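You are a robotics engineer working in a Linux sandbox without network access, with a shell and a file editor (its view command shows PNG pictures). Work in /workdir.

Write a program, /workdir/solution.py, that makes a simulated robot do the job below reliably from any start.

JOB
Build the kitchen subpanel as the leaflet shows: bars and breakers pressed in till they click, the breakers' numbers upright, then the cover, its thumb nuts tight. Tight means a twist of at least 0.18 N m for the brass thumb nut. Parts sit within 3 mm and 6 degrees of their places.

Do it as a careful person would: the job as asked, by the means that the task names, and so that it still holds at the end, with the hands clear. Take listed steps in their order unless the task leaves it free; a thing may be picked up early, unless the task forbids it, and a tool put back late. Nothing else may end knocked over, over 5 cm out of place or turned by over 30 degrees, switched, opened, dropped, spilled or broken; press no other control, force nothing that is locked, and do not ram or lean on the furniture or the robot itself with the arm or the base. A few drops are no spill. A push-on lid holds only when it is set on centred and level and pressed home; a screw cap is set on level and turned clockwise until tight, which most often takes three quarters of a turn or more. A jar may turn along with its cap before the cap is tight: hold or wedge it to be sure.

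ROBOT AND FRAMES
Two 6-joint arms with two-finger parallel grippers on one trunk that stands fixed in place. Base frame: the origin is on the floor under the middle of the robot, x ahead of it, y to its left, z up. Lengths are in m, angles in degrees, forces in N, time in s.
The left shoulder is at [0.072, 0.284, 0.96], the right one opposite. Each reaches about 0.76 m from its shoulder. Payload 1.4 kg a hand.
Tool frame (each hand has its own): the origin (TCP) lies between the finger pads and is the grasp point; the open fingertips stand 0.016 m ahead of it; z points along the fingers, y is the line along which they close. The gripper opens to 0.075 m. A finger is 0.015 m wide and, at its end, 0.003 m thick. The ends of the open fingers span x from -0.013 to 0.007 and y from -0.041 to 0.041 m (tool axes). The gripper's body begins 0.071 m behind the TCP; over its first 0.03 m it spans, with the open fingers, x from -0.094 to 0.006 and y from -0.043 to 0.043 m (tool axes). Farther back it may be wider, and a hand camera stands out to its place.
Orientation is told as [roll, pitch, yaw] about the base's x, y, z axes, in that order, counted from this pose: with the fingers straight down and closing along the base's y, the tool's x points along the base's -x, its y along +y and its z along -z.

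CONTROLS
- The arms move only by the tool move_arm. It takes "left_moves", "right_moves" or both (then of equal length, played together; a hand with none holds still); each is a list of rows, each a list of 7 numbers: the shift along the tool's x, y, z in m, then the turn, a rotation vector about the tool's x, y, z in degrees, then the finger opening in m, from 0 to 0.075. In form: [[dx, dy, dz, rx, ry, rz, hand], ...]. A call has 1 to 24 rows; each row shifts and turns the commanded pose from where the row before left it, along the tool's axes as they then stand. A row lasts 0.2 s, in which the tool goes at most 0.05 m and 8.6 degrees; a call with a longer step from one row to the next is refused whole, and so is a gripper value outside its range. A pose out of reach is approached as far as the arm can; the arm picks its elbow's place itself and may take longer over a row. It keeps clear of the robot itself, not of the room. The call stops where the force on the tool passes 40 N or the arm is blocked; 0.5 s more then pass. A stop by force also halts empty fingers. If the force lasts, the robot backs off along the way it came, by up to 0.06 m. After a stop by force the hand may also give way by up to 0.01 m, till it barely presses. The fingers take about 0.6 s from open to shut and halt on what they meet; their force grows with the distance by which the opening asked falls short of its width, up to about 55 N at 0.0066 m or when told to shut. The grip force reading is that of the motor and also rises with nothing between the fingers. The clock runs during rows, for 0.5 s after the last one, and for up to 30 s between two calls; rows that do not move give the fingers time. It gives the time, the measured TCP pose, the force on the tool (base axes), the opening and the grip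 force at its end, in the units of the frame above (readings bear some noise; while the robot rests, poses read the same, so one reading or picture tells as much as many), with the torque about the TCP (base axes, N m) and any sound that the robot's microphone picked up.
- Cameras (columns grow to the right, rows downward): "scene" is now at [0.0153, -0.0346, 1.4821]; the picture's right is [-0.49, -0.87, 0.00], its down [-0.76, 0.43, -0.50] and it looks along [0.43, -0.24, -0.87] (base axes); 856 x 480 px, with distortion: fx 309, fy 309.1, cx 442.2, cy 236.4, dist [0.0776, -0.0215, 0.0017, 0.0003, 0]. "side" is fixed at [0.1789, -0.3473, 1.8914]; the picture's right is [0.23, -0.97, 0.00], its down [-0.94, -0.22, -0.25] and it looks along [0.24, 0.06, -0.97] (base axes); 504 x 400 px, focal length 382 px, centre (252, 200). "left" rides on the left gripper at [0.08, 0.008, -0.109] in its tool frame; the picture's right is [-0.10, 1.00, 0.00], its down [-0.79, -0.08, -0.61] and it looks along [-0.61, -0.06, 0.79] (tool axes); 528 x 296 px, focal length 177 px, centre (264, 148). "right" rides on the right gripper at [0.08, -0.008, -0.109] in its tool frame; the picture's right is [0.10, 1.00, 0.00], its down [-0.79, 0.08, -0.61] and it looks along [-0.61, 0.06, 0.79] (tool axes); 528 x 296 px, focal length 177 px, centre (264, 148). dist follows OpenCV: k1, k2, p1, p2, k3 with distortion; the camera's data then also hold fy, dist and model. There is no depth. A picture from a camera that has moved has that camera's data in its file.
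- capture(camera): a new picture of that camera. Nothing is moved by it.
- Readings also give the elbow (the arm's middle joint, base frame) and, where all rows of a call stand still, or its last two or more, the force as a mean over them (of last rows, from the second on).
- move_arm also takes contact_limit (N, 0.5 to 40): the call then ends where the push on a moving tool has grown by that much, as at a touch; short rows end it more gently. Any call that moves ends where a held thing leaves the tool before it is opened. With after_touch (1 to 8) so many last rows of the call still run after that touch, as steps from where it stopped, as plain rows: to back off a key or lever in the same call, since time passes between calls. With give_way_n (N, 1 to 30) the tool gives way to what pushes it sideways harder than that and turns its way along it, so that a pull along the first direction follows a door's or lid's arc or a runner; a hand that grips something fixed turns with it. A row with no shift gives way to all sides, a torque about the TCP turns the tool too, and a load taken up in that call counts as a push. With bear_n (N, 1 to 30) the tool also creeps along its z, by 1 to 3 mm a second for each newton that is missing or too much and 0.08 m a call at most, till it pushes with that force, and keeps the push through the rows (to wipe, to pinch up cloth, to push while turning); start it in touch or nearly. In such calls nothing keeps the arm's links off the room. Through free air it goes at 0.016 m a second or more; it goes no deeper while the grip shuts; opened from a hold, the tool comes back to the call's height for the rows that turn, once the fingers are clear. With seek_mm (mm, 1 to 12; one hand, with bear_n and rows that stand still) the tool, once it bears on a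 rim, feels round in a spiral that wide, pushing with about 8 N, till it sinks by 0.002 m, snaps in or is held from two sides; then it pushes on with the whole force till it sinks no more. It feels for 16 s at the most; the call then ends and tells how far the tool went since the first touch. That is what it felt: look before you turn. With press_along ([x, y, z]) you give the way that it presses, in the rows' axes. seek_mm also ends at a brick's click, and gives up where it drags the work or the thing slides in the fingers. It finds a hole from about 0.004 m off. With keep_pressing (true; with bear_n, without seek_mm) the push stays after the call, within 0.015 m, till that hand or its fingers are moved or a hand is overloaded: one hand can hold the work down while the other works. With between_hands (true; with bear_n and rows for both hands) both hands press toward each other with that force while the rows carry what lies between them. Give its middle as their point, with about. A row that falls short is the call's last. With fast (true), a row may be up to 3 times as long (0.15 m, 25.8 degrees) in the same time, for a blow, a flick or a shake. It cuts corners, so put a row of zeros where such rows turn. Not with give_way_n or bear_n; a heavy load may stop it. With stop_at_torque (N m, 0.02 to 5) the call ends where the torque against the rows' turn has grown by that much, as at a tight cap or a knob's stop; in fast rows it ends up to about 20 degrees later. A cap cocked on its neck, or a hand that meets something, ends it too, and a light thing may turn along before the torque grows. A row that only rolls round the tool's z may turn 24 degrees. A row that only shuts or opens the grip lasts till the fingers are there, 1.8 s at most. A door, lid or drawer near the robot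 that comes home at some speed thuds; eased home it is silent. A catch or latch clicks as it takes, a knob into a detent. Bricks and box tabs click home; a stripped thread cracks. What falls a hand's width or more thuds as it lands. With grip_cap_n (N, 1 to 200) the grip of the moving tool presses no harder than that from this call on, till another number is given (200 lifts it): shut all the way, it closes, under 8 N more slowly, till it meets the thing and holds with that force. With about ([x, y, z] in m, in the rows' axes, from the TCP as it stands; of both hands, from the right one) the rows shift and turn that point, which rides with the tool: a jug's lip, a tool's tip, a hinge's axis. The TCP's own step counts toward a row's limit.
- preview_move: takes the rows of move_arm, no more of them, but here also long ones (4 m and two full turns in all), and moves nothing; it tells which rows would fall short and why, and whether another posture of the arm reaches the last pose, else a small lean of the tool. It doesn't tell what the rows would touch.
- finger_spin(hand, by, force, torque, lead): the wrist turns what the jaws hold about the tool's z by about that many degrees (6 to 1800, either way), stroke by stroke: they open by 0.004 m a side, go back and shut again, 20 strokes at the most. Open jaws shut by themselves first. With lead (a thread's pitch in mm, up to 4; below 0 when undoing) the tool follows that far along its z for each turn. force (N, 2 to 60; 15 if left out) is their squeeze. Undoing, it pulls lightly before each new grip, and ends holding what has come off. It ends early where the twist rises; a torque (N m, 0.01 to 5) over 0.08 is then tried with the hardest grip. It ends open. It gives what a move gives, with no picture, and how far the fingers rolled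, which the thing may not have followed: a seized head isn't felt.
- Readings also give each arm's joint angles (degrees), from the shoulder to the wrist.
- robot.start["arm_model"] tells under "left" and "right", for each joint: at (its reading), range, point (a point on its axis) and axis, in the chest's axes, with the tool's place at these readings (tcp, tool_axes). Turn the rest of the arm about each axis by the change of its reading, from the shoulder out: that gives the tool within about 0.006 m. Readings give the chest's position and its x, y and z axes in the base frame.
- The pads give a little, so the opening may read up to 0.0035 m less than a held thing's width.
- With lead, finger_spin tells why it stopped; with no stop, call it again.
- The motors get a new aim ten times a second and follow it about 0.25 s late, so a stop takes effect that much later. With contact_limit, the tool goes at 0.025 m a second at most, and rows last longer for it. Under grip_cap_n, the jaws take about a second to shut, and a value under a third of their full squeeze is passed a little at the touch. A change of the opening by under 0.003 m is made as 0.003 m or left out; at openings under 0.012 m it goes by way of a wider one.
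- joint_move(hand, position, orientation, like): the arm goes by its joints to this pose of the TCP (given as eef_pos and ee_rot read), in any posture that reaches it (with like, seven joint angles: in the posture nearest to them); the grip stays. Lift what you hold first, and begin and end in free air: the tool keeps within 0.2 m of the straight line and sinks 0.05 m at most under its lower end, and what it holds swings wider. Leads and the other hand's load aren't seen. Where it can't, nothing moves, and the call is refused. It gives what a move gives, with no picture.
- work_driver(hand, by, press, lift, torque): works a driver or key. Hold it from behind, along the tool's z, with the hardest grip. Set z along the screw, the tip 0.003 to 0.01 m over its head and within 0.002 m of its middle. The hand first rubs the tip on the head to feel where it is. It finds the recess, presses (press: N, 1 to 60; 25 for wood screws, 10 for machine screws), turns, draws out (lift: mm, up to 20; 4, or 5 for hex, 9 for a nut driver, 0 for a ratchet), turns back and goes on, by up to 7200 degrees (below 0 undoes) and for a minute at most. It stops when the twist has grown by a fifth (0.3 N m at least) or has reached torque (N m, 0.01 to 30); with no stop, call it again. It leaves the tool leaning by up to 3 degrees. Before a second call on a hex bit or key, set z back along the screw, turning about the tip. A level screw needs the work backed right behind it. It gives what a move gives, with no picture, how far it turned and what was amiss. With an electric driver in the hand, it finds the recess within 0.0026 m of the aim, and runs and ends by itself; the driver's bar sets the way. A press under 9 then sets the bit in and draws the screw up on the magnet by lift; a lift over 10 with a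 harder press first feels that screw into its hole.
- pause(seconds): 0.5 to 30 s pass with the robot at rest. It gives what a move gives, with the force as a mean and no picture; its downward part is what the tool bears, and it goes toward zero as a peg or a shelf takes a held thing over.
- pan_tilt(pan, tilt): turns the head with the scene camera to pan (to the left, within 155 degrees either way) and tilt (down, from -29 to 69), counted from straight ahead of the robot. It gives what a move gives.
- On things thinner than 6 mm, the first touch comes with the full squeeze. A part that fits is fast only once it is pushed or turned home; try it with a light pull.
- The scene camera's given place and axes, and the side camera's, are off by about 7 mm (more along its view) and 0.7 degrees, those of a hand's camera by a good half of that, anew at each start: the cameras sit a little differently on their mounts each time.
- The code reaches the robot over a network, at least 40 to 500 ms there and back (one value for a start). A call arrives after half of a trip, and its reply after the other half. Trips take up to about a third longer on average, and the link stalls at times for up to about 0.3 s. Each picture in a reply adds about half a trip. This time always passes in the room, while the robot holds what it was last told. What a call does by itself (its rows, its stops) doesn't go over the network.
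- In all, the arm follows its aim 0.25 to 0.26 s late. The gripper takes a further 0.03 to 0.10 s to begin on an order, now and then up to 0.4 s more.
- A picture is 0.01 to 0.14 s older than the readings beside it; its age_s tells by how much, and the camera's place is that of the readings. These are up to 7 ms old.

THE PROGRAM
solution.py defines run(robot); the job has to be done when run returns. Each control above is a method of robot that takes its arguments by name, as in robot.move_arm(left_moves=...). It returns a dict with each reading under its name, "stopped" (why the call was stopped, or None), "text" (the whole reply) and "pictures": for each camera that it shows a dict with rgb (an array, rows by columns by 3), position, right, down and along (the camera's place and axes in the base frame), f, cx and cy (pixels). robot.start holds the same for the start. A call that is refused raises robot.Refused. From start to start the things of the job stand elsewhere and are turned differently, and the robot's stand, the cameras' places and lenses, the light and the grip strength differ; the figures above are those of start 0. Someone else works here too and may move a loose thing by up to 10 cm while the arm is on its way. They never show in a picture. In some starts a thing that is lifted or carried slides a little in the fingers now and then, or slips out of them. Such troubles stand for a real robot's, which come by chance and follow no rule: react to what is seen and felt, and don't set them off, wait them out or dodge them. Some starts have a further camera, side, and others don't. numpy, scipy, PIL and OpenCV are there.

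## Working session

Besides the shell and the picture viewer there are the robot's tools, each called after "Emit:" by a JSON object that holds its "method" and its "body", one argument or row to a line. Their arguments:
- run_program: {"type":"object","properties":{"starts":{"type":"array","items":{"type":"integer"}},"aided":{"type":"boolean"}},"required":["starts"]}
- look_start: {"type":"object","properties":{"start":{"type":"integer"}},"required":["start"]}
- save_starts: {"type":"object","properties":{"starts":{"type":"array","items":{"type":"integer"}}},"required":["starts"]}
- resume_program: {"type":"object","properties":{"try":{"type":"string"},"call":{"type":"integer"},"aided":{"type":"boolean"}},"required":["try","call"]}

Start 0 reads:
t: 0.0
left_eef_pos: [0.2711, -0.0278, 0.9819]
left_ee_rot: [-0.7, 0.0, -0.3]
left_ft_force: [0.2, 0.1, 0.1]
left_torque: [-0.01, 0.0, 0.03]
left_gripper_width: 0.0749
left_gripper_force: 0.1
left_joint angles: [52.0, 33.2, 0.0, 61.2, 85.1, 89.6, 51.7]
left_elbow: [0.1609, 0.17, 1.1811]
right_eef_pos: [0.1591, -0.5411, 1.0037]
right_ee_rot: [-0.5, -0.2, -0.3]
right_ft_force: [0.1, 0.7, 0.3]
right_torque: [-0.04, -0.01, 0.01]
right_gripper_width: 0.0749
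right_gripper_force: 0.1
right_joint angles: [-59.3, 1.5, 0.0, 97.7, 80.3, 90.1, -59.0]
right_elbow: [0.0741, -0.323, 1.224]
chest position: [0.0001, 0.0001, 0.96]
chest axes: [[1.0, 0.0, 0.0], [0.0, 1.0, 0.0], [0.0, 0.0, 1.0]]
head pan, tilt: [-29.5, 60.3]
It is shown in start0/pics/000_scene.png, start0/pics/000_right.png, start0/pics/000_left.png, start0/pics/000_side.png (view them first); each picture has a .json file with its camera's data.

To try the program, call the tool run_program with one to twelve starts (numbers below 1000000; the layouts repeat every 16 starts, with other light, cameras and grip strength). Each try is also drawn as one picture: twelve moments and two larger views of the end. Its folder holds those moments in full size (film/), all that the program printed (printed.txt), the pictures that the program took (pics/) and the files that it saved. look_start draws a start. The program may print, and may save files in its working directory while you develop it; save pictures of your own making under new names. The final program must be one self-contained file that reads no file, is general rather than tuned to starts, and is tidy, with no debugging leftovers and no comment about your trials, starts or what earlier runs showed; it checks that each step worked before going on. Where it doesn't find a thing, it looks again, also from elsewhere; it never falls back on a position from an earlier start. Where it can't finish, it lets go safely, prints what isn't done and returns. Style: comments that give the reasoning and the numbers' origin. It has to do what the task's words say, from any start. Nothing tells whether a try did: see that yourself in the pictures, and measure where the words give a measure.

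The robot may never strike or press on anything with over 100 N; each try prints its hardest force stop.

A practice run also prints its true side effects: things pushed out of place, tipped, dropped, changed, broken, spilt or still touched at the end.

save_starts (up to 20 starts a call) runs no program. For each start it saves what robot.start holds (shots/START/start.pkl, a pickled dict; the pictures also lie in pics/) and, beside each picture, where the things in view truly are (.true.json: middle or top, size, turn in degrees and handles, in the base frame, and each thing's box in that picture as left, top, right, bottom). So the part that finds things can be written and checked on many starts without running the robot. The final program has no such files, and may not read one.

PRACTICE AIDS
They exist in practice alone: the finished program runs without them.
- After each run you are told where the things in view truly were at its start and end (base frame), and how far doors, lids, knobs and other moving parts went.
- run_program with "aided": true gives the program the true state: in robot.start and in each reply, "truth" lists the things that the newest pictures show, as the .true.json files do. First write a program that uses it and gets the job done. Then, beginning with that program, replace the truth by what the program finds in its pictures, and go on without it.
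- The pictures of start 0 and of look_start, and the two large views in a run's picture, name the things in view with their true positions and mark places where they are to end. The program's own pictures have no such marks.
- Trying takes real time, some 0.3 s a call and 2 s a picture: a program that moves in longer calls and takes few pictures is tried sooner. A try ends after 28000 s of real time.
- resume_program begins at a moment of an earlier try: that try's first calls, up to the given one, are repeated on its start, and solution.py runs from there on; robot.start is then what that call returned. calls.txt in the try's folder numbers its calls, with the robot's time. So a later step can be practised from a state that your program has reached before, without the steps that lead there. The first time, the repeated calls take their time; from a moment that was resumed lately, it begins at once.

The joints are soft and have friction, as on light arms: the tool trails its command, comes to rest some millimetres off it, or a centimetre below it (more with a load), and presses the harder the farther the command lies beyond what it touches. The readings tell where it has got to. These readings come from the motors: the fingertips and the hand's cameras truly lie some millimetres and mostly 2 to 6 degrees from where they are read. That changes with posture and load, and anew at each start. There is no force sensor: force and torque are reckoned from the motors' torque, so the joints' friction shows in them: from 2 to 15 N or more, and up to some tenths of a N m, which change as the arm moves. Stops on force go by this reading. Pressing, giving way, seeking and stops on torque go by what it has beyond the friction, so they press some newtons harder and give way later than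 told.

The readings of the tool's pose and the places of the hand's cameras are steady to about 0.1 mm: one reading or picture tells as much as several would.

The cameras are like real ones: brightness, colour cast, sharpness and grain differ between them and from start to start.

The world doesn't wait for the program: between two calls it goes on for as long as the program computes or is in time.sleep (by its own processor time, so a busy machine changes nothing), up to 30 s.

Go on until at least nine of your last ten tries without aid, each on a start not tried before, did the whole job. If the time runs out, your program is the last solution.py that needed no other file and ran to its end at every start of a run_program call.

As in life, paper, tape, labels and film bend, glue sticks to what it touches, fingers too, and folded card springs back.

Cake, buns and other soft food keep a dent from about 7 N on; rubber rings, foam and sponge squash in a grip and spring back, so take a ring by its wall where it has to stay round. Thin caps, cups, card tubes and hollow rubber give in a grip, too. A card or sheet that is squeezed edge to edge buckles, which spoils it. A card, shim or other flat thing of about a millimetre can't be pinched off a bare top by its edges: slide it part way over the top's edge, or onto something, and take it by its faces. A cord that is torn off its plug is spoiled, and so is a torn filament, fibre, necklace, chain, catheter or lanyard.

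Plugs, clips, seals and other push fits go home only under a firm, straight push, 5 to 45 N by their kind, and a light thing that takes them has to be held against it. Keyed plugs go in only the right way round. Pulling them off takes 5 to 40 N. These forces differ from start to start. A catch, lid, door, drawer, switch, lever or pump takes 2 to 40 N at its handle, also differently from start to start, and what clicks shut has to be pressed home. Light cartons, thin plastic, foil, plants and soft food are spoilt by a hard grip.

```bash
cd /workdir; ls -laR . | head -60; for f in start0/pics/*.json; do echo $f; cat $f; echo; done; nproc; free -g; python3 -V; python3 -c "import cv2, scipy, numpy; print(cv2.__version__, scipy.__version__, numpy.__version__)"; pip list 2>/dev/null
```

```text
.:
total 16
drwxr-xr-x  4 agent agent 4096 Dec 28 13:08 .
drwxr-xr-x 22 root  root  4096 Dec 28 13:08 ..
drwxr-xr-x  2 agent agent 4096 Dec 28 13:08 pics
drwxr-xr-x  3 agent agent 4096 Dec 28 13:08 start0

./pics:
total 8
drwxr-xr-x 2 agent agent 4096 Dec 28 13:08 .
drwxr-xr-x 4 agent agent 4096 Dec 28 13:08 ..

./start0:
total 12
drwxr-xr-x 3 agent agent 4096 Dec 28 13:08 .
drwxr-xr-x 4 agent agent 4096 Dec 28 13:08 ..
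drwxr-xr-x 2 agent agent 4096 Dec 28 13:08 pics

./start0/pics:
total 1544
drwxr-xr-x 2 agent agent   4096 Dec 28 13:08 .
drwxr-xr-x 3 agent agent   4096 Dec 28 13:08 ..
-rw-r--r-- 1 agent agent    198 Jan  1  1970 000_left.json
-rw-r--r-- 1 agent agent 257580 Jan  1  1970 000_left.png
-rw-r--r-- 1 agent agent    200 Jan  1  1970 000_right.json
-rw-r--r-- 1 agent agent 249036 Jan  1  1970 000_right.png
-rw-r--r-- 1 agent agent    277 Jan  1  1970 000_scene.json
-rw-r--r-- 1 agent agent 676194 Jan  1  1970 000_scene.png
-rw-r--r-- 1 agent agent    198 Jan  1  1970 000_side.json
-rw-r--r-- 1 agent agent 365856 Jan  1  1970 000_side.png
start0/pics/000_left.json
{"position": [0.1918, -0.018, 1.0912], "right": [0.101, 0.9948, -0.012], "down": [0.7868, -0.0725, 0.6129], "along": [0.6088, -0.0714, -0.7901], "f": 177.0, "cx": 264.0, "cy": 148.0, "age_s": 0.048}
start0/pics/000_right.json
{"position": [0.0785, -0.5482, 1.1115], "right": [-0.0934, 0.9956, -0.0089], "down": [0.7854, 0.0792, 0.6138], "along": [0.6118, 0.0503, -0.7894], "f": 177.0, "cx": 264.0, "cy": 148.0, "age_s": 0.044}
start0/pics/000_scene.json
{"position": [0.0153, -0.0346, 1.4821], "right": [-0.4922, -0.8705, 0.0], "down": [-0.7558, 0.4274, -0.496], "along": [0.4318, -0.2441, -0.8683], "f": 309.0, "cx": 442.2, "cy": 236.4, "fy": 309.1, "dist": [0.0776, -0.0215, 0.0017, 0.0003, 0], "model": "radial", "age_s": 0.031}
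start0/pics/000_side.json
{"position": [0.1789, -0.3473, 1.8914], "right": [0.226, -0.9741, 0.0], "down": [-0.9431, -0.2188, -0.2503], "along": [0.2439, 0.0566, -0.9682], "f": 382.1, "cx": 252.0, "cy": 200.0, "age_s": 0.115}
2
               total        used        free      shared  buff/cache   available
Mem:               3           0           3           0           0           3
Swap:              0           0           0
Python 3.13.15
4.12.0 1.16.1 2.3.5
```

View /workdir/start0/pics/000_scene.png

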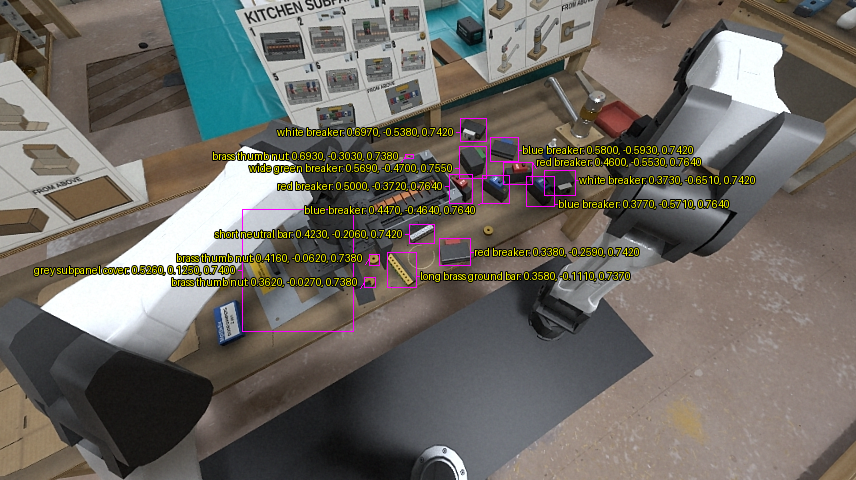

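View /workdir/start0/pics/000_right.png

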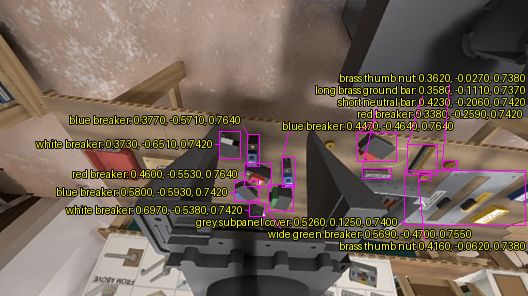

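View /workdir/start0/pics/000_left.png

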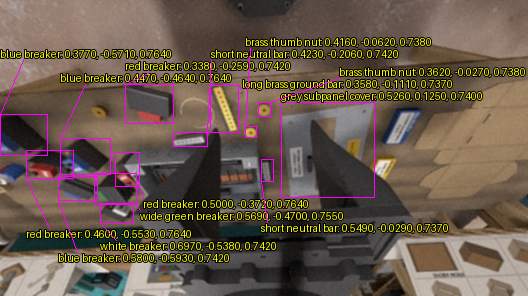

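View /workdir/start0/pics/000_side.png

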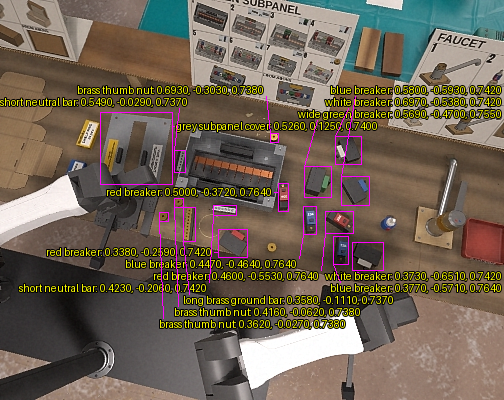

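Emit:
{"method": "save_starts", "body": {
  "starts": [0,1,2,3,4,5,6,7,8,9,10,11,12,13,14,15]
}}

```text
shots/0: start.pkl, pics/000_scene.true.json, pics/000_right.true.json, pics/000_left.true.json, pics/000_side.true.json
shots/1: start.pkl, pics/000_scene.true.json, pics/000_right.true.json, pics/000_left.true.json, pics/000_side.true.json
shots/2: start.pkl, pics/000_scene.true.json, pics/000_right.true.json, pics/000_left.true.json, pics/000_side.true.json
shots/3: start.pkl, pics/000_scene.true.json, pics/000_right.true.json, pics/000_left.true.json, pics/000_side.true.json
shots/4: start.pkl, pics/000_scene.true.json, pics/000_right.true.json, pics/000_left.true.json, pics/000_side.true.json
shots/5: start.pkl, pics/000_scene.true.json, pics/000_right.true.json, pics/000_left.true.json, pics/000_side.true.json
shots/6: start.pkl, pics/000_scene.true.json, pics/000_right.true.json, pics/000_left.true.json, pics/000_side.true.json
shots/7: start.pkl, pics/000_scene.true.json, pics/000_right.true.json, pics/000_left.true.json, pics/000_side.true.json
shots/8: start.pkl, pics/000_scene.true.json, pics/000_right.true.json, pics/000_left.true.json, pics/000_side.true.json
shots/9: start.pkl, pics/000_scene.true.json, pics/000_right.true.json, pics/000_left.true.json, pics/000_side.true.json
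shots/10: start.pkl, pics/000_scene.true.json, pics/000_right.true.json, pics/000_left.true.json, pics/000_side.true.json
shots/11: start.pkl, pics/000_scene.true.json, pics/000_right.true.json, pics/000_left.true.json, pics/000_side.true.json
shots/12: start.pkl, pics/000_scene.true.json, pics/000_right.true.json, pics/000_left.true.json, pics/000_side.true.json
shots/13: start.pkl, pics/000_scene.true.json, pics/000_right.true.json, pics/000_left.true.json, pics/000_side.true.json
shots/14: start.pkl, pics/000_scene.true.json, pics/000_right.true.json, pics/000_left.true.json, pics/000_side.true.json
shots/15: start.pkl, pics/000_scene.true.json, pics/000_right.true.json, pics/000_left.true.json, pics/000_side.true.json
```

```bash
cd /workdir; ls -R shots/0; python3 -c "
import pickle,json
import numpy as np
d=pickle.load(open('shots/0/start.pkl','rb'))
for k,v in d.items():
    if k=='pictures':
        for c,p in v.items():
            print(c,{a:(b.shape if hasattr(b,'shape') else b) for a,b in p.items()})
    else: print(k,':',v)
"; cat shots/0/pics/000_side.true.json
```

```text
shots/0:
pics
start.pkl

shots/0/pics:
000_left.json
000_left.png
000_left.true.json
000_right.json
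000_right.png
000_right.true.json
000_scene.json
000_scene.png
000_scene.true.json
000_side.json
000_side.png
000_side.true.json
stopped : None
text : t: 0.0
left_eef_pos: [0.2711, -0.0278, 0.9819]
left_ee_rot: [-0.7, 0.0, -0.3]
left_ft_force: [0.2, 0.1, 0.1]
left_torque: [-0.01, 0.0, 0.03]
left_gripper_width: 0.0749
left_gripper_force: 0.1
left_joint angles: [52.0, 33.2, 0.0, 61.2, 85.1, 89.6, 51.7]
left_elbow: [0.1609, 0.17, 1.1811]
right_eef_pos: [0.1591, -0.5411, 1.0037]
right_ee_rot: [-0.5, -0.2, -0.3]
right_ft_force: [0.1, 0.7, 0.3]
right_torque: [-0.04, -0.01, 0.01]
right_gripper_width: 0.0749
right_gripper_force: 0.1
right_joint angles: [-59.3, 1.5, 0.0, 97.7, 80.3, 90.1, -59.0]
right_elbow: [0.0741, -0.323, 1.224]
chest position: [0.0001, 0.0001, 0.96]
chest axes: [[1.0, 0.0, 0.0], [0.0, 1.0, 0.0], [0.0, 0.0, 1.0]]
head pan, tilt: [-29.5, 60.3]
t : 0.0
left_eef_pos : [0.2711, -0.0278, 0.9819]
left_ee_rot : [-0.7, 0.0, -0.3]
left_ft_force : [0.2, 0.1, 0.1]
left_torque : [-0.01, 0.0, 0.03]
left_gripper_width : 0.0749
left_gripper_force : 0.1
left_joint angles : [52.0, 33.2, 0.0, 61.2, 85.1, 89.6, 51.7]
left_elbow : [0.1609, 0.17, 1.1811]
right_eef_pos : [0.1591, -0.5411, 1.0037]
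right_ee_rot : [-0.5, -0.2, -0.3]
right_ft_force : [0.1, 0.7, 0.3]
right_torque : [-0.04, -0.01, 0.01]
right_gripper_width : 0.0749
right_gripper_force : 0.1
right_joint angles : [-59.3, 1.5, 0.0, 97.7, 80.3, 90.1, -59.0]
right_elbow : [0.0741, -0.323, 1.224]
chest position : [0.0001, 0.0001, 0.96]
chest axes : [[1.0, 0.0, 0.0], [0.0, 1.0, 0.0], [0.0, 0.0, 1.0]]
head pan, tilt : [-29.5, 60.3]
scene {'position': (3,), 'right': (3,), 'down': (3,), 'along': (3,), 'f': 309.0, 'cx': 442.2, 'cy': 236.4, 'fy': 309.1, 'dist': (5,), 'model': 'radial', 'age_s': 0.031, 'rgb': (480, 856, 3)}
right {'position': (3,), 'right': (3,), 'down': (3,), 'along': (3,), 'f': 177.0, 'cx': 264.0, 'cy': 148.0, 'age_s': 0.044, 'rgb': (296, 528, 3)}
left {'position': (3,), 'right': (3,), 'down': (3,), 'along': (3,), 'f': 177.0, 'cx': 264.0, 'cy': 148.0, 'age_s': 0.048, 'rgb': (296, 528, 3)}
side {'position': (3,), 'right': (3,), 'down': (3,), 'along': (3,), 'f': 382.1, 'cx': 252.0, 'cy': 200.0, 'age_s': 0.115, 'rgb': (400, 504, 3)}
arm_model : {'left': {'at': [51.98, 33.18, 0.01, 61.19, 85.09, 89.61, 51.72], 'range': [[-148.0, 173.0], [-88.0, 118.0], [0.0, 0.0], [2.0, 175.0], [-88.0, 88.0], [2.0, 178.0], [-118.0, 118.0]], 'point': [[0.06, 0.3, -0.0409], [0.0723, 0.2842, 0.0], [0.0723, 0.2842, 0.0], [0.1613, 0.1704, 0.221], [0.3146, -0.0257, 0.2621], [0.3393, -0.0573, 0.1885], [0.315, -0.0266, 0.1528]], 'axis': [[0.0, 0.0, -1.0], [0.7878, 0.6159, 0.0], [0.0, 0.0, 0.0], [0.7878, 0.6159, 0.0], [0.7878, 0.6159, 0.0], [0.6159, -0.7878, 0.0094], [-0.0004, 0.0116, 0.9999]], 'slides': [False, False, False, False, False, False, False], 'tcp': [0.2711, -0.0279, 0.0218], 'tool_axes': [[-1.0, 0.0046, -0.0004], [0.0046, 0.9999, -0.0116], [0.0004, -0.0116, -0.9999]]}, 'right': {'at': [-59.33, 1.46, 0.0, 97.72, 80.29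, 90.05, -59.04], 'range': [[-148.0, 173.0], [-88.0, 118.0], [0.0, 0.0], [2.0, 175.0], [-88.0, 88.0], [2.0, 178.0], [-118.0, 118.0]], 'point': [[0.06, -0.3, -0.0409], [0.0702, -0.3172, 0.0], [0.0702, -0.3172, 0.0], [0.0736, -0.323, 0.2639], [0.2019, -0.5392, 0.2841], [0.2224, -0.5738, 0.2105], [0.2024, -0.5401, 0.1748]], 'axis': [[0.0, 0.0, 1.0], [0.8601, 0.5102, 0.0], [0.0, 0.0, 0.0], [0.8601, 0.5102, 0.0], [0.8601, 0.5102, 0.0], [-0.5101, 0.86, -0.0093], [0.004, -0.0085, -1.0]], 'slides': [False, False, False, False, False, False, False], 'tcp': [0.1589, -0.541, 0.0436], 'tool_axes': [[-1.0, 0.005, -0.004], [0.0051, 1.0, -0.0085], [0.004, -0.0085, -1.0]]}}
{"time_s": 0.0, "things": [{"name": "grey subpanel cover", "centre": [0.526, 0.125, 0.74], "size": [0.3, 0.2, 0.02], "yaw": 6.0, "tilt": 0, "foot_top_z": [0.73, 0.75], "box": [100, 112, 172, 184]}, {"name": "red breaker", "centre": [0.5, -0.372, 0.764], "size": [0.025, 0.076, 0.069], "yaw": 105.0, "tilt": 0, "foot_top_z": [0.73, 0.799], "box": [278, 183, 288, 211]}, {"name": "blue breaker", "centre": [0.447, -0.464, 0.764], "size": [0.025, 0.076, 0.069], "yaw": -73.0, "tilt": 0, "foot_top_z": [0.73, 0.799], "box": [303, 206, 316, 234]}, {"name": "white breaker", "centre": [0.373, -0.651, 0.742], "size": [0.025, 0.076, 0.069], "yaw": -12.0, "tilt": 90, "foot_top_z": [0.73, 0.755], "box": [352, 242, 383, 270]}, {"name": "wide green breaker", "centre": [0.569, -0.47, 0.755], "size": [0.05, 0.076, 0.069], "yaw": 85.0, "tilt": 90, "foot_top_z": [0.73, 0.78], "box": [304, 166, 331, 197]}, {"name": "red breaker", "centre": [0.338, -0.259, 0.742], "size": [0.025, 0.076, 0.069], "yaw": 161.0, "tilt": 90, "foot_top_z": [0.73, 0.755], "box": [218, 229, 247, 257]}, {"name": "red breaker", "centre": [0.46, -0.553, 0.764], "size":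 [0.025, 0.076, 0.069], "yaw": -22.0, "tilt": 0, "foot_top_z": [0.73, 0.799], "box": [325, 211, 353, 233]}, {"name": "blue breaker", "centre": [0.377, -0.571, 0.764], "size": [0.025, 0.076, 0.069], "yaw": -86.0, "tilt": 0, "foot_top_z": [0.73, 0.799], "box": [333, 236, 348, 264]}, {"name": "white breaker", "centre": [0.697, -0.538, 0.742], "size": [0.025, 0.076, 0.069], "yaw": -59.0, "tilt": 90, "foot_top_z": [0.73, 0.755], "box": [335, 136, 361, 164]}, {"name": "blue breaker", "centre": [0.58, -0.593, 0.742], "size": [0.025, 0.076, 0.069], "yaw": 129.0, "tilt": 90, "foot_top_z": [0.73, 0.755], "box": [341, 176, 369, 205]}, {"name": "short neutral bar", "centre": [0.549, -0.029, 0.737], "size": [0.07, 0.014, 0.024], "yaw": 3.0, "tilt": 90, "foot_top_z": [0.73, 0.744], "box": [174, 150, 185, 172]}, {"name": "short neutral bar", "centre": [0.423, -0.206, 0.742], "size": [0.07, 0.014, 0.024], "yaw": -86.0, "tilt": 0, "foot_top_z": [0.73, 0.754], "box": [213, 205, 236, 215]}, {"name": "long brass ground bar", "centre": [0.358, -0.111, 0.737], "size": [0.1, 0.014, 0.024], "yaw": -171.0, "tilt": 90, "foot_top_z": [0.73, 0.744], "box": [183, 207, 195, 241]}, {"name": "brass thumb nut", "centre": [0.416, -0.062, 0.738], "size": [0.026, 0.026, 0.015], "yaw": -89.0, "tilt": 0, "foot_top_z": [0.73, 0.745], "box": [174, 198, 183, 207]}, {"name": "brass thumb nut", "centre": [0.362, -0.027, 0.738], "size": [0.026, 0.026, 0.015], "yaw": 17.0, "tilt": 0, "foot_top_z": [0.73, 0.745], "box": [159, 212, 168, 221]}, {"name": "brass thumb nut", "centre": [0.693, -0.303, 0.738], "size": [0.026, 0.026, 0.015], "yaw": -153.0, "tilt": 0, "foot_top_z": [0.73, 0.745], "box": [270, 133, 278, 142]}]}
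```

```bash
cd /workdir; mkdir -p v; cat > up.py <<'E'
import sys
from PIL import Image
# up.py in out scale [l t r b]
im=Image.open(sys.argv[1]); s=float(sys.argv[3])
if len(sys.argv)>4: im=im.crop(tuple(int(x) for x in sys.argv[4:8]))
im.resize((int(im.width*s),int(im.height*s)),Image.BICUBIC).save(sys.argv[2])
E
python3 up.py shots/0/pics/000_scene.png v/a.png 4 220 0 620 340; python3 up.py shots/0/pics/000_side.png v/b.png 4 60 0 420 300
```

```text
(no output)
```

View /workdir/v/a.png

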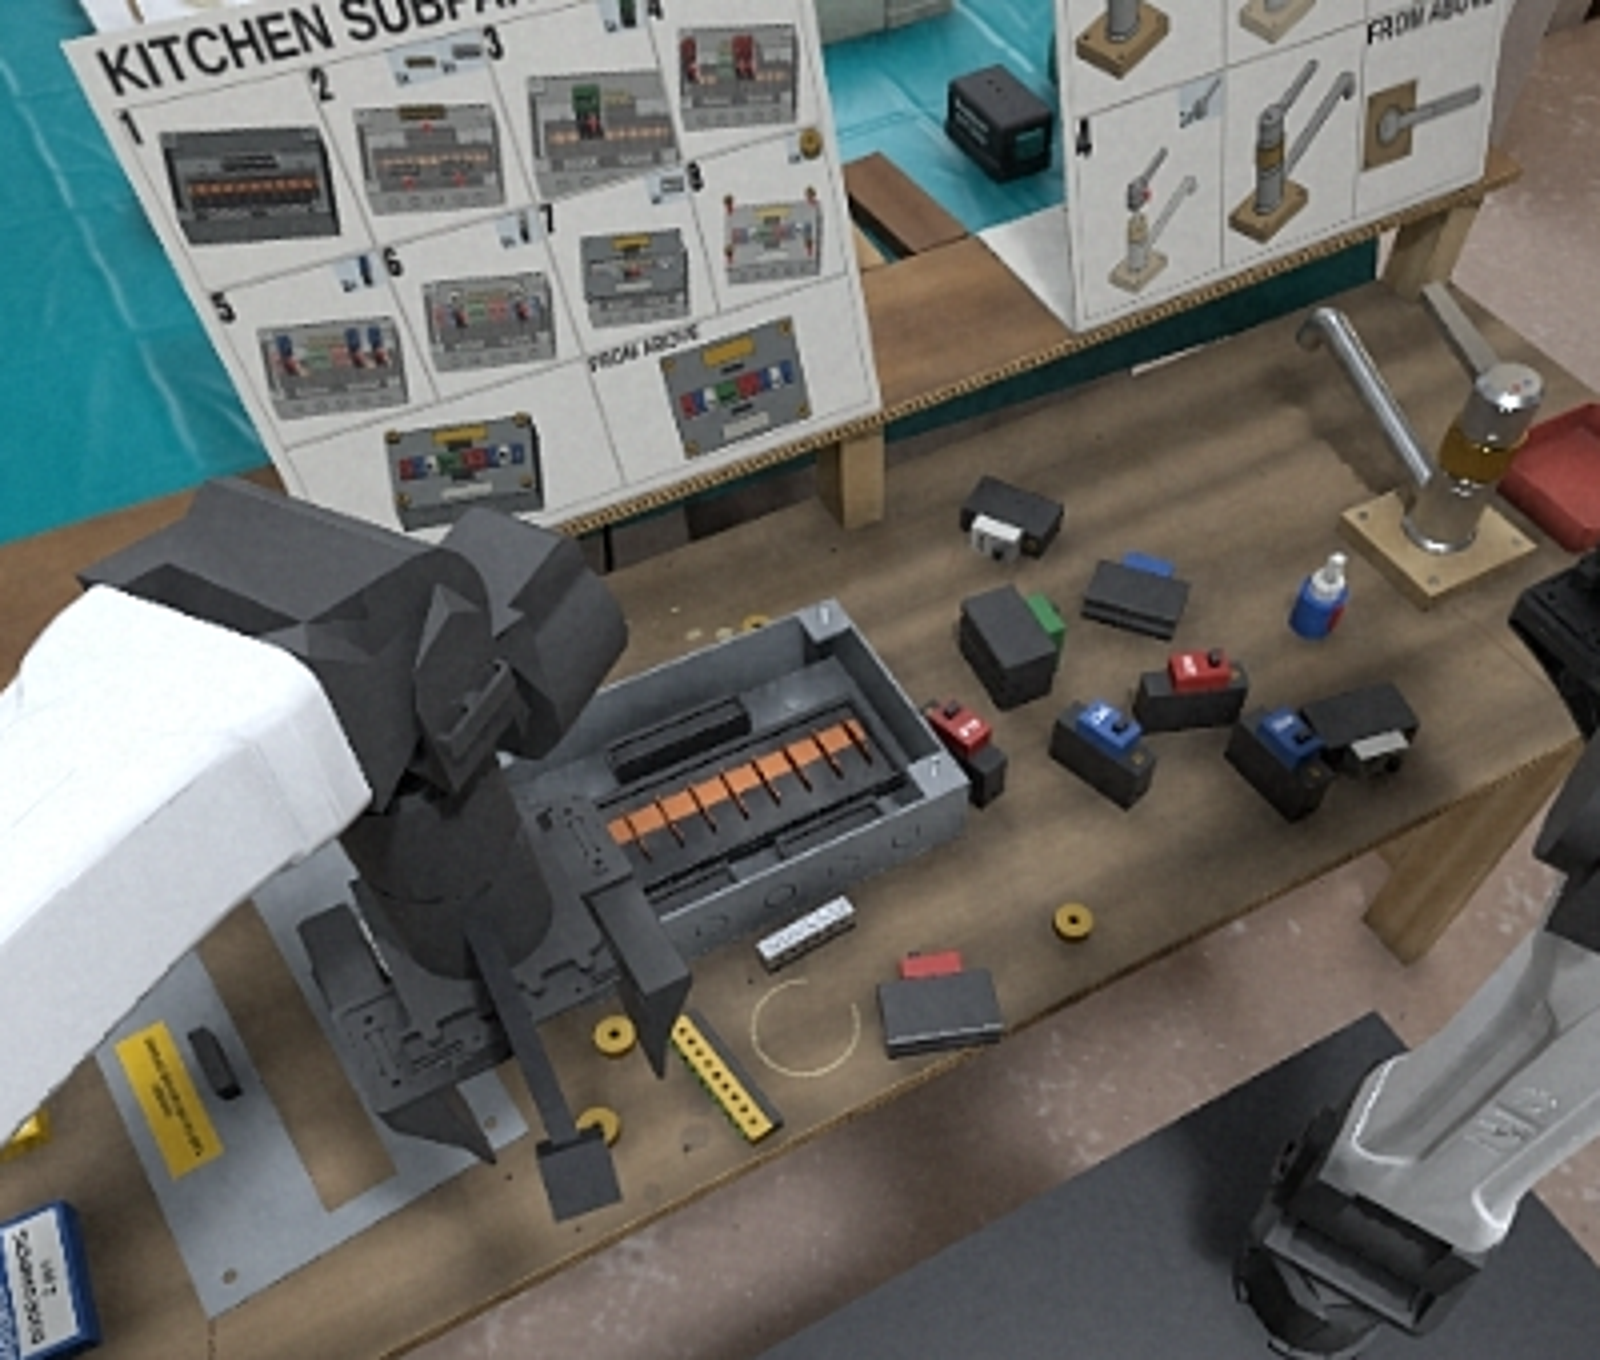

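View /workdir/v/b.png

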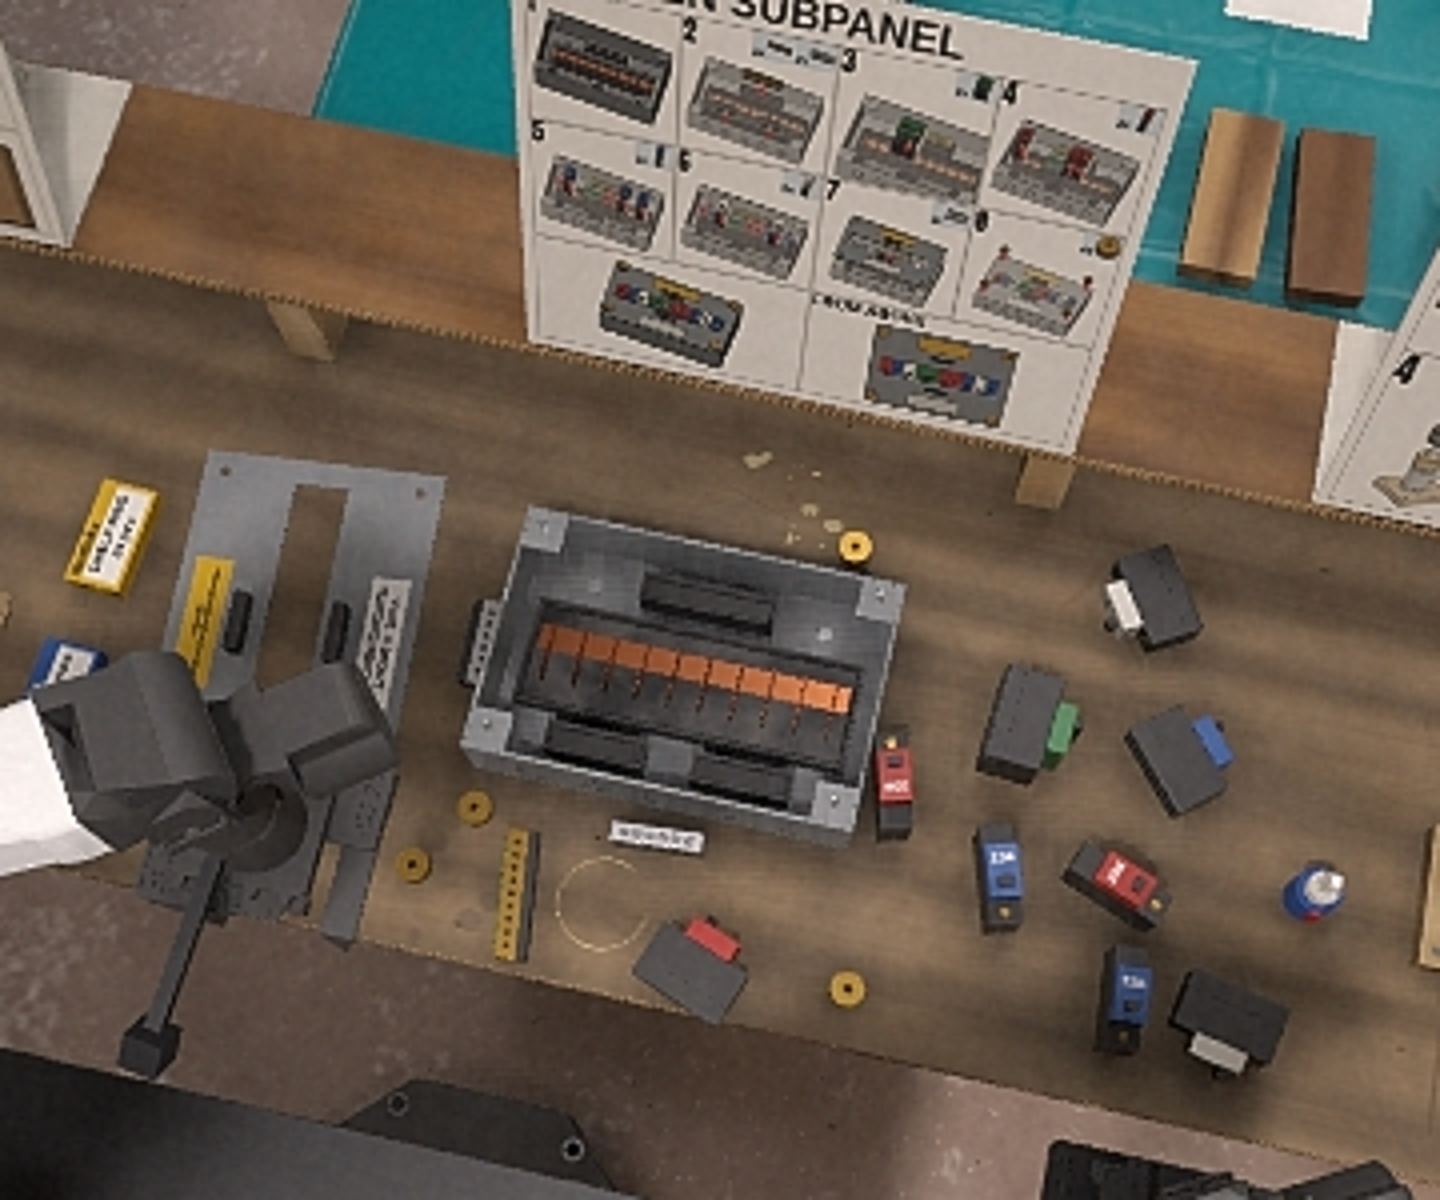

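```bash
cd /workdir; python3 -c "
from PIL import Image
for k in range(4):
    W=Image.new('RGB',(2*756,2*600))
    for i in range(4):
        s=4*k+i
        im=Image.open(f'shots/{s}/pics/000_side.png').convert('RGB').resize((756,600),Image.BICUBIC)
        W.paste(im,((i%2)*756,(i//2)*600))
    W.save(f'v/side{k}.png')
"
python3 - <<'E'
import json,glob
for s in range(16):
    T={}
    for c in ['scene','side','left','right']:
        for t in json.load(open(f'/workdir/shots/{s}/pics/000_{c}.true.json'))['things']:
            T[(t['name'],tuple(t['centre']))]=t
    print('start',s,len(T))
    for k in sorted(T):
        t=T[k]; print('   ',t['name'],t['centre'],t['yaw'],t['tilt'], {a:b for a,b in t.items() if a not in ('name','centre','yaw','tilt','size','foot_top_z','box')} or '')
E
```

```text
start 0 16
    blue breaker [0.377, -0.571, 0.764] -86.0 0 
    blue breaker [0.447, -0.464, 0.764] -73.0 0 
    blue breaker [0.58, -0.593, 0.742] 129.0 90 
    brass thumb nut [0.362, -0.027, 0.738] 17.0 0 
    brass thumb nut [0.416, -0.062, 0.738] -89.0 0 
    brass thumb nut [0.693, -0.303, 0.738] -153.0 0 
    grey subpanel cover [0.526, 0.125, 0.74] 6.0 0 
    long brass ground bar [0.358, -0.111, 0.737] -171.0 90 
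    red breaker [0.338, -0.259, 0.742] 161.0 90 
    red breaker [0.46, -0.553, 0.764] -22.0 0 
    red breaker [0.5, -0.372, 0.764] 105.0 0 
    short neutral bar [0.423, -0.206, 0.742] -86.0 0 
    short neutral bar [0.549, -0.029, 0.737] 3.0 90 
    white breaker [0.373, -0.651, 0.742] -12.0 90 
    white breaker [0.697, -0.538, 0.742] -59.0 90 
    wide green breaker [0.569, -0.47, 0.755] 85.0 90 
start 1 16
    blue breaker [0.38, -0.335, 0.764] -88.0 0 
    blue breaker [0.47, -0.399, 0.742] -66.0 90 
    blue breaker [0.669, -0.238, 0.742] -77.0 90 
    brass thumb nut [0.32, 0.188, 0.738] -46.0 0 
    brass thumb nut [0.379, -0.026, 0.738] 85.0 0 
    brass thumb nut [0.418, -0.167, 0.738] -94.0 0 
    grey subpanel cover [0.517, 0.306, 0.74] 0.0 0 
    long brass ground bar [0.416, 0.106, 0.737] 82.0 90 
    red breaker [0.321, -0.164, 0.742] -18.0 90 
    red breaker [0.391, -0.27, 0.742] 93.0 90 
    red breaker [0.501, -0.222, 0.742] 66.0 90 
    short neutral bar [0.351, 0.073, 0.737] -62.0 90 
    short neutral bar [0.425, -0.002, 0.737] 92.0 90 
    white breaker [0.355, -0.399, 0.742] -54.0 90 
    white breaker [0.616, -0.375, 0.742] 147.0 90 
    wide green breaker [0.716, -0.079, 0.755] -20.0 90 
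start 2 16
    blue breaker [0.394, -0.469, 0.742] 84.0 90 
    blue breaker [0.574, -0.239, 0.742] -176.0 90 
    blue breaker [0.639, -0.459, 0.742] -14.0 90 
    brass thumb nut [0.331, 0.082, 0.738] 110.0 0 
    brass thumb nut [0.351, -0.052, 0.738] -157.0 0 
    brass thumb nut [0.36, 0.139, 0.738] 156.0 0 
    grey subpanel cover [0.529, 0.315, 0.74] 11.0 0 
    long brass ground bar [0.403, -0.091, 0.742] -93.0 0 
    red breaker [0.403, -0.205, 0.742] -18.0 90 
    red breaker [0.664, -0.192, 0.742] 117.0 90 
    red breaker [0.688, -0.309, 0.742] 147.0 90 
    short neutral bar [0.4, 0.034, 0.742] -55.0 0 
    short neutral bar [0.423, 0.13, 0.742] -95.0 0 
    white breaker [0.347, -0.299, 0.742] -69.0 90 
    white breaker [0.475, -0.263, 0.742] -18.0 90 
    wide green breaker [0.509, -0.374, 0.755] -156.0 90 
start 3 16
    blue breaker [0.439, -0.474, 0.742] -177.0 90 
    blue breaker [0.497, -0.531, 0.742] -87.0 90 
    blue breaker [0.622, -0.527, 0.742] 156.0 90 
    brass thumb nut [0.395, -0.169, 0.738] 64.0 0 
    brass thumb nut [0.423, 0.096, 0.738] -93.0 0 
    brass thumb nut [0.567, 0.093, 0.738] -10.0 0 
    grey subpanel cover [0.455, 0.233, 0.74] 178.0 0 
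    long brass ground bar [0.383, -0.25, 0.737] 26.0 90 
    red breaker [0.35, -0.355, 0.742] 126.0 90 
    red breaker [0.576, -0.412, 0.764] -93.0 0 
    red breaker [0.685, -0.408, 0.742] -18.0 90 
    short neutral bar [0.381, 0.004, 0.737] 43.0 90 
    short neutral bar [0.735, -0.095, 0.737] 103.0 90 
    white breaker [0.362, -0.487, 0.742] 93.0 90 
    white breaker [0.465, -0.359, 0.742] -41.0 90 
    wide green breaker [0.575, -0.331, 0.755] 82.0 90 
start 4 16
    blue breaker [0.498, -0.347, 0.742] 163.0 90 
    blue breaker [0.584, -0.254, 0.742] 20.0 90 
    blue breaker [0.631, -0.366, 0.764] -84.0 0 
    brass thumb nut [0.345, -0.093, 0.738] -44.0 0 
    brass thumb nut [0.346, -0.007, 0.738] 164.0 0 
    brass thumb nut [0.349, 0.047, 0.738] -163.0 0 
    grey subpanel cover [0.575, 0.229, 0.74] 4.0 0 
    long brass ground bar [0.411, -0.177, 0.737] 127.0 90 
    red breaker [0.367, -0.461, 0.742] -160.0 90 
    red breaker [0.449, -0.464, 0.742] 5.0 90 
    red breaker [0.565, -0.455, 0.742] 6.0 90 
    short neutral bar [0.414, -0.047, 0.737] 44.0 90 
    short neutral bar [0.422, 0.063, 0.742] -98.0 0 
    white breaker [0.367, -0.34, 0.742] -155.0 90 
    white breaker [0.474, -0.269, 0.764] -87.0 0 
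    wide green breaker [0.708, -0.257, 0.755] 78.0 90 
start 5 16
    blue breaker [0.472, -0.312, 0.742] 81.0 90 
    blue breaker [0.517, -0.42, 0.742] -79.0 90 
    blue breaker [0.717, -0.204, 0.742] 136.0 90 
    brass thumb nut [0.347, 0.059, 0.738] -92.0 0 
    brass thumb nut [0.351, -0.05, 0.738] -92.0 0 
    brass thumb nut [0.551, -0.214, 0.738] 80.0 0 
    grey subpanel cover [0.566, 0.296, 0.74] -13.0 0 
    long brass ground bar [0.4, -0.068, 0.742] -81.0 0 
    red breaker [0.375, -0.419, 0.742] -85.0 90 
    red breaker [0.432, -0.447, 0.764] 12.0 0 
    red breaker [0.733, -0.074, 0.742] 0.0 90 
    short neutral bar [0.385, 0.091, 0.742] -94.0 0 
    short neutral bar [0.423, 0.058, 0.737] 91.0 90 
    white breaker [0.616, -0.304, 0.742] -127.0 90 
    white breaker [0.72, -0.357, 0.742] -124.0 90 
    wide green breaker [0.378, -0.209, 0.755] 73.0 90 
start 6 16
    blue breaker [0.462, -0.225, 0.742] -97.0 90 
    blue breaker [0.585, -0.341, 0.764] -94.0 0 
    blue breaker [0.729, -0.295, 0.742] -174.0 90 
    brass thumb nut [0.341, 0.081, 0.738] 81.0 0 
    brass thumb nut [0.386, 0.22, 0.738] 86.0 0 
    brass thumb nut [0.512, -0.169, 0.738] -156.0 0 
    grey subpanel cover [0.577, 0.307, 0.74] 1.0 0 
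    long brass ground bar [0.383, -0.16, 0.737] -160.0 90 
    red breaker [0.357, -0.287, 0.742] 88.0 90 
    red breaker [0.455, -0.31, 0.764] -101.0 0 
    red breaker [0.708, -0.412, 0.742] 43.0 90 
    short neutral bar [0.393, -0.064, 0.737] 11.0 90 
    short neutral bar [0.398, 0.106, 0.742] -92.0 0 
    white breaker [0.473, -0.404, 0.742] 65.0 90 
    white breaker [0.699, -0.173, 0.742] -86.0 90 
    wide green breaker [0.582, -0.225, 0.755] -179.0 90 
start 7 16
    blue breaker [0.354, -0.328, 0.742] -25.0 90 
    blue breaker [0.427, -0.23, 0.742] -94.0 90 
    blue breaker [0.687, -0.177, 0.742] 79.0 90 
    brass thumb nut [0.341, -0.173, 0.738] 22.0 0 
    brass thumb nut [0.343, 0.008, 0.738] -58.0 0 
    brass thumb nut [0.366, 0.081, 0.738] -78.0 0 
    grey subpanel cover [0.472, 0.41, 0.74] -2.0 0 
    long brass ground bar [0.446, -0.092, 0.737] 167.0 90 
    red breaker [0.441, -0.33, 0.742] 136.0 90 
    red breaker [0.478, -0.166, 0.764] -83.0 0 
    red breaker [0.489, -0.331, 0.764] -1.0 0 
    short neutral bar [0.425, 0.093, 0.737] -92.0 90 
    short neutral bar [0.697, -0.081, 0.737] 8.0 90 
    white breaker [0.584, -0.327, 0.742] 85.0 90 
    white breaker [0.695, -0.29, 0.742] -68.0 90 
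    wide green breaker [0.568, -0.1, 0.764] -100.0 0 
start 8 16
    blue breaker [0.423, -0.492, 0.742] 144.0 90 
    blue breaker [0.532, -0.474, 0.742] 1.0 90 
    blue breaker [0.637, -0.279, 0.742] -59.0 90 
    brass thumb nut [0.38, 0.192, 0.738] 88.0 0 
    brass thumb nut [0.401, -0.174, 0.738] -22.0 0 
    brass thumb nut [0.479, -0.022, 0.738] -47.0 0 
    grey subpanel cover [0.586, 0.248, 0.74] 12.0 0 
    long brass ground bar [0.413, 0.053, 0.737] -102.0 90 
    red breaker [0.388, -0.239, 0.742] -38.0 90 
    red breaker [0.633, -0.399, 0.742] 112.0 90 
    red breaker [0.75, -0.429, 0.742] -86.0 90 
    short neutral bar [0.411, -0.053, 0.737] 85.0 90 
    short neutral bar [0.757, -0.113, 0.737] -71.0 90 
    white breaker [0.466, -0.152, 0.742] -167.0 90 
    white breaker [0.52, -0.271, 0.742] -64.0 90 
    wide green breaker [0.748, -0.295, 0.755] -81.0 90 
start 9 16
    blue breaker [0.274, 0.075, 0.742] -174.0 90 
    blue breaker [0.462, -0.088, 0.742] 91.0 90 
    blue breaker [0.56, -0.227, 0.742] 117.0 90 
    brass thumb nut [0.279, 0.23, 0.738] 172.0 0 
    brass thumb nut [0.287, 0.468, 0.738] -24.0 0 
    brass thumb nut [0.502, 0.078, 0.738] -81.0 0 
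    grey subpanel cover [0.558, 0.541, 0.74] -18.0 0 
    long brass ground bar [0.365, 0.276, 0.737] 66.0 90 
    red breaker [0.325, -0.185, 0.742] -81.0 90 
    red breaker [0.4, 0.03, 0.742] -3.0 90 
    red breaker [0.625, 0.012, 0.742] -97.0 90 
    short neutral bar [0.341, 0.391, 0.737] -58.0 90 
    short neutral bar [0.632, 0.201, 0.737] 105.0 90 
    white breaker [0.309, -0.031, 0.742] 0.0 90 
    white breaker [0.635, -0.092, 0.742] 14.0 90 
    wide green breaker [0.497, 0.003, 0.755] 87.0 90 
start 10 16
    blue breaker [0.365, -0.275, 0.742] 143.0 90 
    blue breaker [0.5, -0.38, 0.742] -66.0 90 
    blue breaker [0.511, -0.494, 0.742] 139.0 90 
    brass thumb nut [0.32, -0.104, 0.738] -147.0 0 
    brass thumb nut [0.336, -0.057, 0.738] -85.0 0 
    brass thumb nut [0.365, 0.001, 0.738] 33.0 0 
    grey subpanel cover [0.596, 0.221, 0.74] -6.0 0 
    long brass ground bar [0.414, -0.174, 0.742] -91.0 0 
    red breaker [0.391, -0.552, 0.742] 116.0 90 
    red breaker [0.662, -0.5, 0.742] 170.0 90 
    red breaker [0.715, -0.217, 0.742] 148.0 90 
    short neutral bar [0.403, -0.072, 0.737] -132.0 90 
    short neutral bar [0.414, 0.046, 0.742] -81.0 0 
    white breaker [0.387, -0.438, 0.742] -29.0 90 
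    white breaker [0.519, -0.305, 0.742] -137.0 90 
    wide green breaker [0.72, -0.348, 0.755] -140.0 90 
start 11 16
    blue breaker [0.378, -0.408, 0.742] -156.0 90 
    blue breaker [0.49, -0.294, 0.742] 171.0 90 
    blue breaker [0.598, -0.309, 0.764] -113.0 0 
    brass thumb nut [0.34, -0.029, 0.738] 93.0 0 
    brass thumb nut [0.395, -0.26, 0.738] -48.0 0 
    brass thumb nut [0.411, -0.201, 0.738] -40.0 0 
    grey subpanel cover [0.53, 0.295, 0.74] 18.0 0 
    long brass ground bar [0.72, -0.131, 0.737] 119.0 90 
    red breaker [0.5, -0.401, 0.742] -92.0 90 
    red breaker [0.611, -0.441, 0.742] -77.0 90 
    red breaker [0.693, -0.343, 0.764] -113.0 0 
    short neutral bar [0.326, 0.037, 0.737] 116.0 90 
    short neutral bar [0.378, 0.106, 0.737] 169.0 90 
    white breaker [0.413, -0.105, 0.742] -178.0 90 
    white breaker [0.498, -0.216, 0.764] -79.0 0 
    wide green breaker [0.599, -0.216, 0.764] -85.0 0 
start 12 16
    blue breaker [0.383, -0.263, 0.764] -91.0 0 
    blue breaker [0.384, -0.339, 0.742] -24.0 90 
    blue breaker [0.486, -0.414, 0.742] 26.0 90 
    brass thumb nut [0.318, 0.141, 0.738] 97.0 0 
    brass thumb nut [0.335, -0.168, 0.738] 171.0 0 
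    brass thumb nut [0.364, 0.065, 0.738] -123.0 0 
    grey subpanel cover [0.493, 0.314, 0.74] 1.0 0 
    long brass ground bar [0.345, -0.021, 0.737] 64.0 90 
    red breaker [0.311, -0.377, 0.742] -176.0 90 
    red breaker [0.38, -0.22, 0.764] -92.0 0 
    red breaker [0.501, -0.294, 0.742] -111.0 90 
    short neutral bar [0.391, 0.161, 0.737] 167.0 90 
    short neutral bar [0.412, -0.004, 0.742] -108.0 0 
    white breaker [0.489, -0.21, 0.742] -164.0 90 
    white breaker [0.632, -0.44, 0.742] -54.0 90 
    wide green breaker [0.685, -0.214, 0.755] 123.0 90 
start 13 16
    blue breaker [0.358, -0.35, 0.742] -119.0 90 
    blue breaker [0.375, -0.252, 0.742] -135.0 90 
    blue breaker [0.671, -0.201, 0.742] -5.0 90 
    brass thumb nut [0.334, 0.197, 0.738] 6.0 0 
    brass thumb nut [0.375, 0.097, 0.738] 81.0 0 
    brass thumb nut [0.427, 0.201, 0.738] 56.0 0 
    grey subpanel cover [0.488, 0.414, 0.74] 6.0 0 
    long brass ground bar [0.331, 0.079, 0.742] -92.0 0 
    red breaker [0.477, -0.294, 0.742] 65.0 90 
    red breaker [0.484, -0.213, 0.742] -120.0 90 
    red breaker [0.509, -0.105, 0.742] -142.0 90 
    short neutral bar [0.396, 0.014, 0.737] 53.0 90 
    short neutral bar [0.424, 0.104, 0.742] -91.0 0 
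    white breaker [0.377, -0.13, 0.742] -138.0 90 
    white breaker [0.652, -0.321, 0.742] 159.0 90 
    wide green breaker [0.69, -0.078, 0.755] -129.0 90 
start 14 16
    blue breaker [0.367, -0.354, 0.742] 178.0 90 
    blue breaker [0.369, -0.207, 0.742] -7.0 90 
    blue breaker [0.517, -0.365, 0.742] 176.0 90 
    brass thumb nut [0.388, 0.084, 0.738] 29.0 0 
    brass thumb nut [0.434, 0.142, 0.738] -166.0 0 
    brass thumb nut [0.46, -0.156, 0.738] 64.0 0 
    grey subpanel cover [0.535, 0.357, 0.74] -1.0 0 
    long brass ground bar [0.469, -0.047, 0.737] -72.0 90 
    red breaker [0.466, -0.255, 0.742] 155.0 90 
    red breaker [0.58, -0.203, 0.742] -164.0 90 
    red breaker [0.646, -0.34, 0.742] -114.0 90 
    short neutral bar [0.426, 0.206, 0.737] 171.0 90 
    short neutral bar [0.47, 0.072, 0.742] -89.0 0 
    white breaker [0.39, 0.026, 0.742] -60.0 90 
    white breaker [0.433, -0.363, 0.764] -38.0 0 
    wide green breaker [0.697, -0.216, 0.755] 125.0 90 
start 15 16
    blue breaker [0.368, -0.284, 0.742] -3.0 90 
    blue breaker [0.48, -0.352, 0.742] -61.0 90 
    blue breaker [0.686, -0.322, 0.742] 176.0 90 
    brass thumb nut [0.339, 0.186, 0.738] -59.0 0 
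    brass thumb nut [0.368, 0.131, 0.738] -152.0 0 
    brass thumb nut [0.391, -0.058, 0.738] -131.0 0 
    grey subpanel cover [0.582, 0.294, 0.74] 8.0 0 
    long brass ground bar [0.332, -0.037, 0.737] 85.0 90 
    red breaker [0.383, -0.177, 0.742] -5.0 90 
    red breaker [0.582, -0.346, 0.742] 171.0 90 
    red breaker [0.704, -0.425, 0.742] 110.0 90 
    short neutral bar [0.413, 0.103, 0.742] -87.0 0 
    short neutral bar [0.426, 0.017, 0.742] -91.0 0 
    white breaker [0.392, -0.483, 0.742] 49.0 90 
    white breaker [0.539, -0.223, 0.742] 109.0 90 
    wide green breaker [0.668, -0.215, 0.755] -157.0 90 
```

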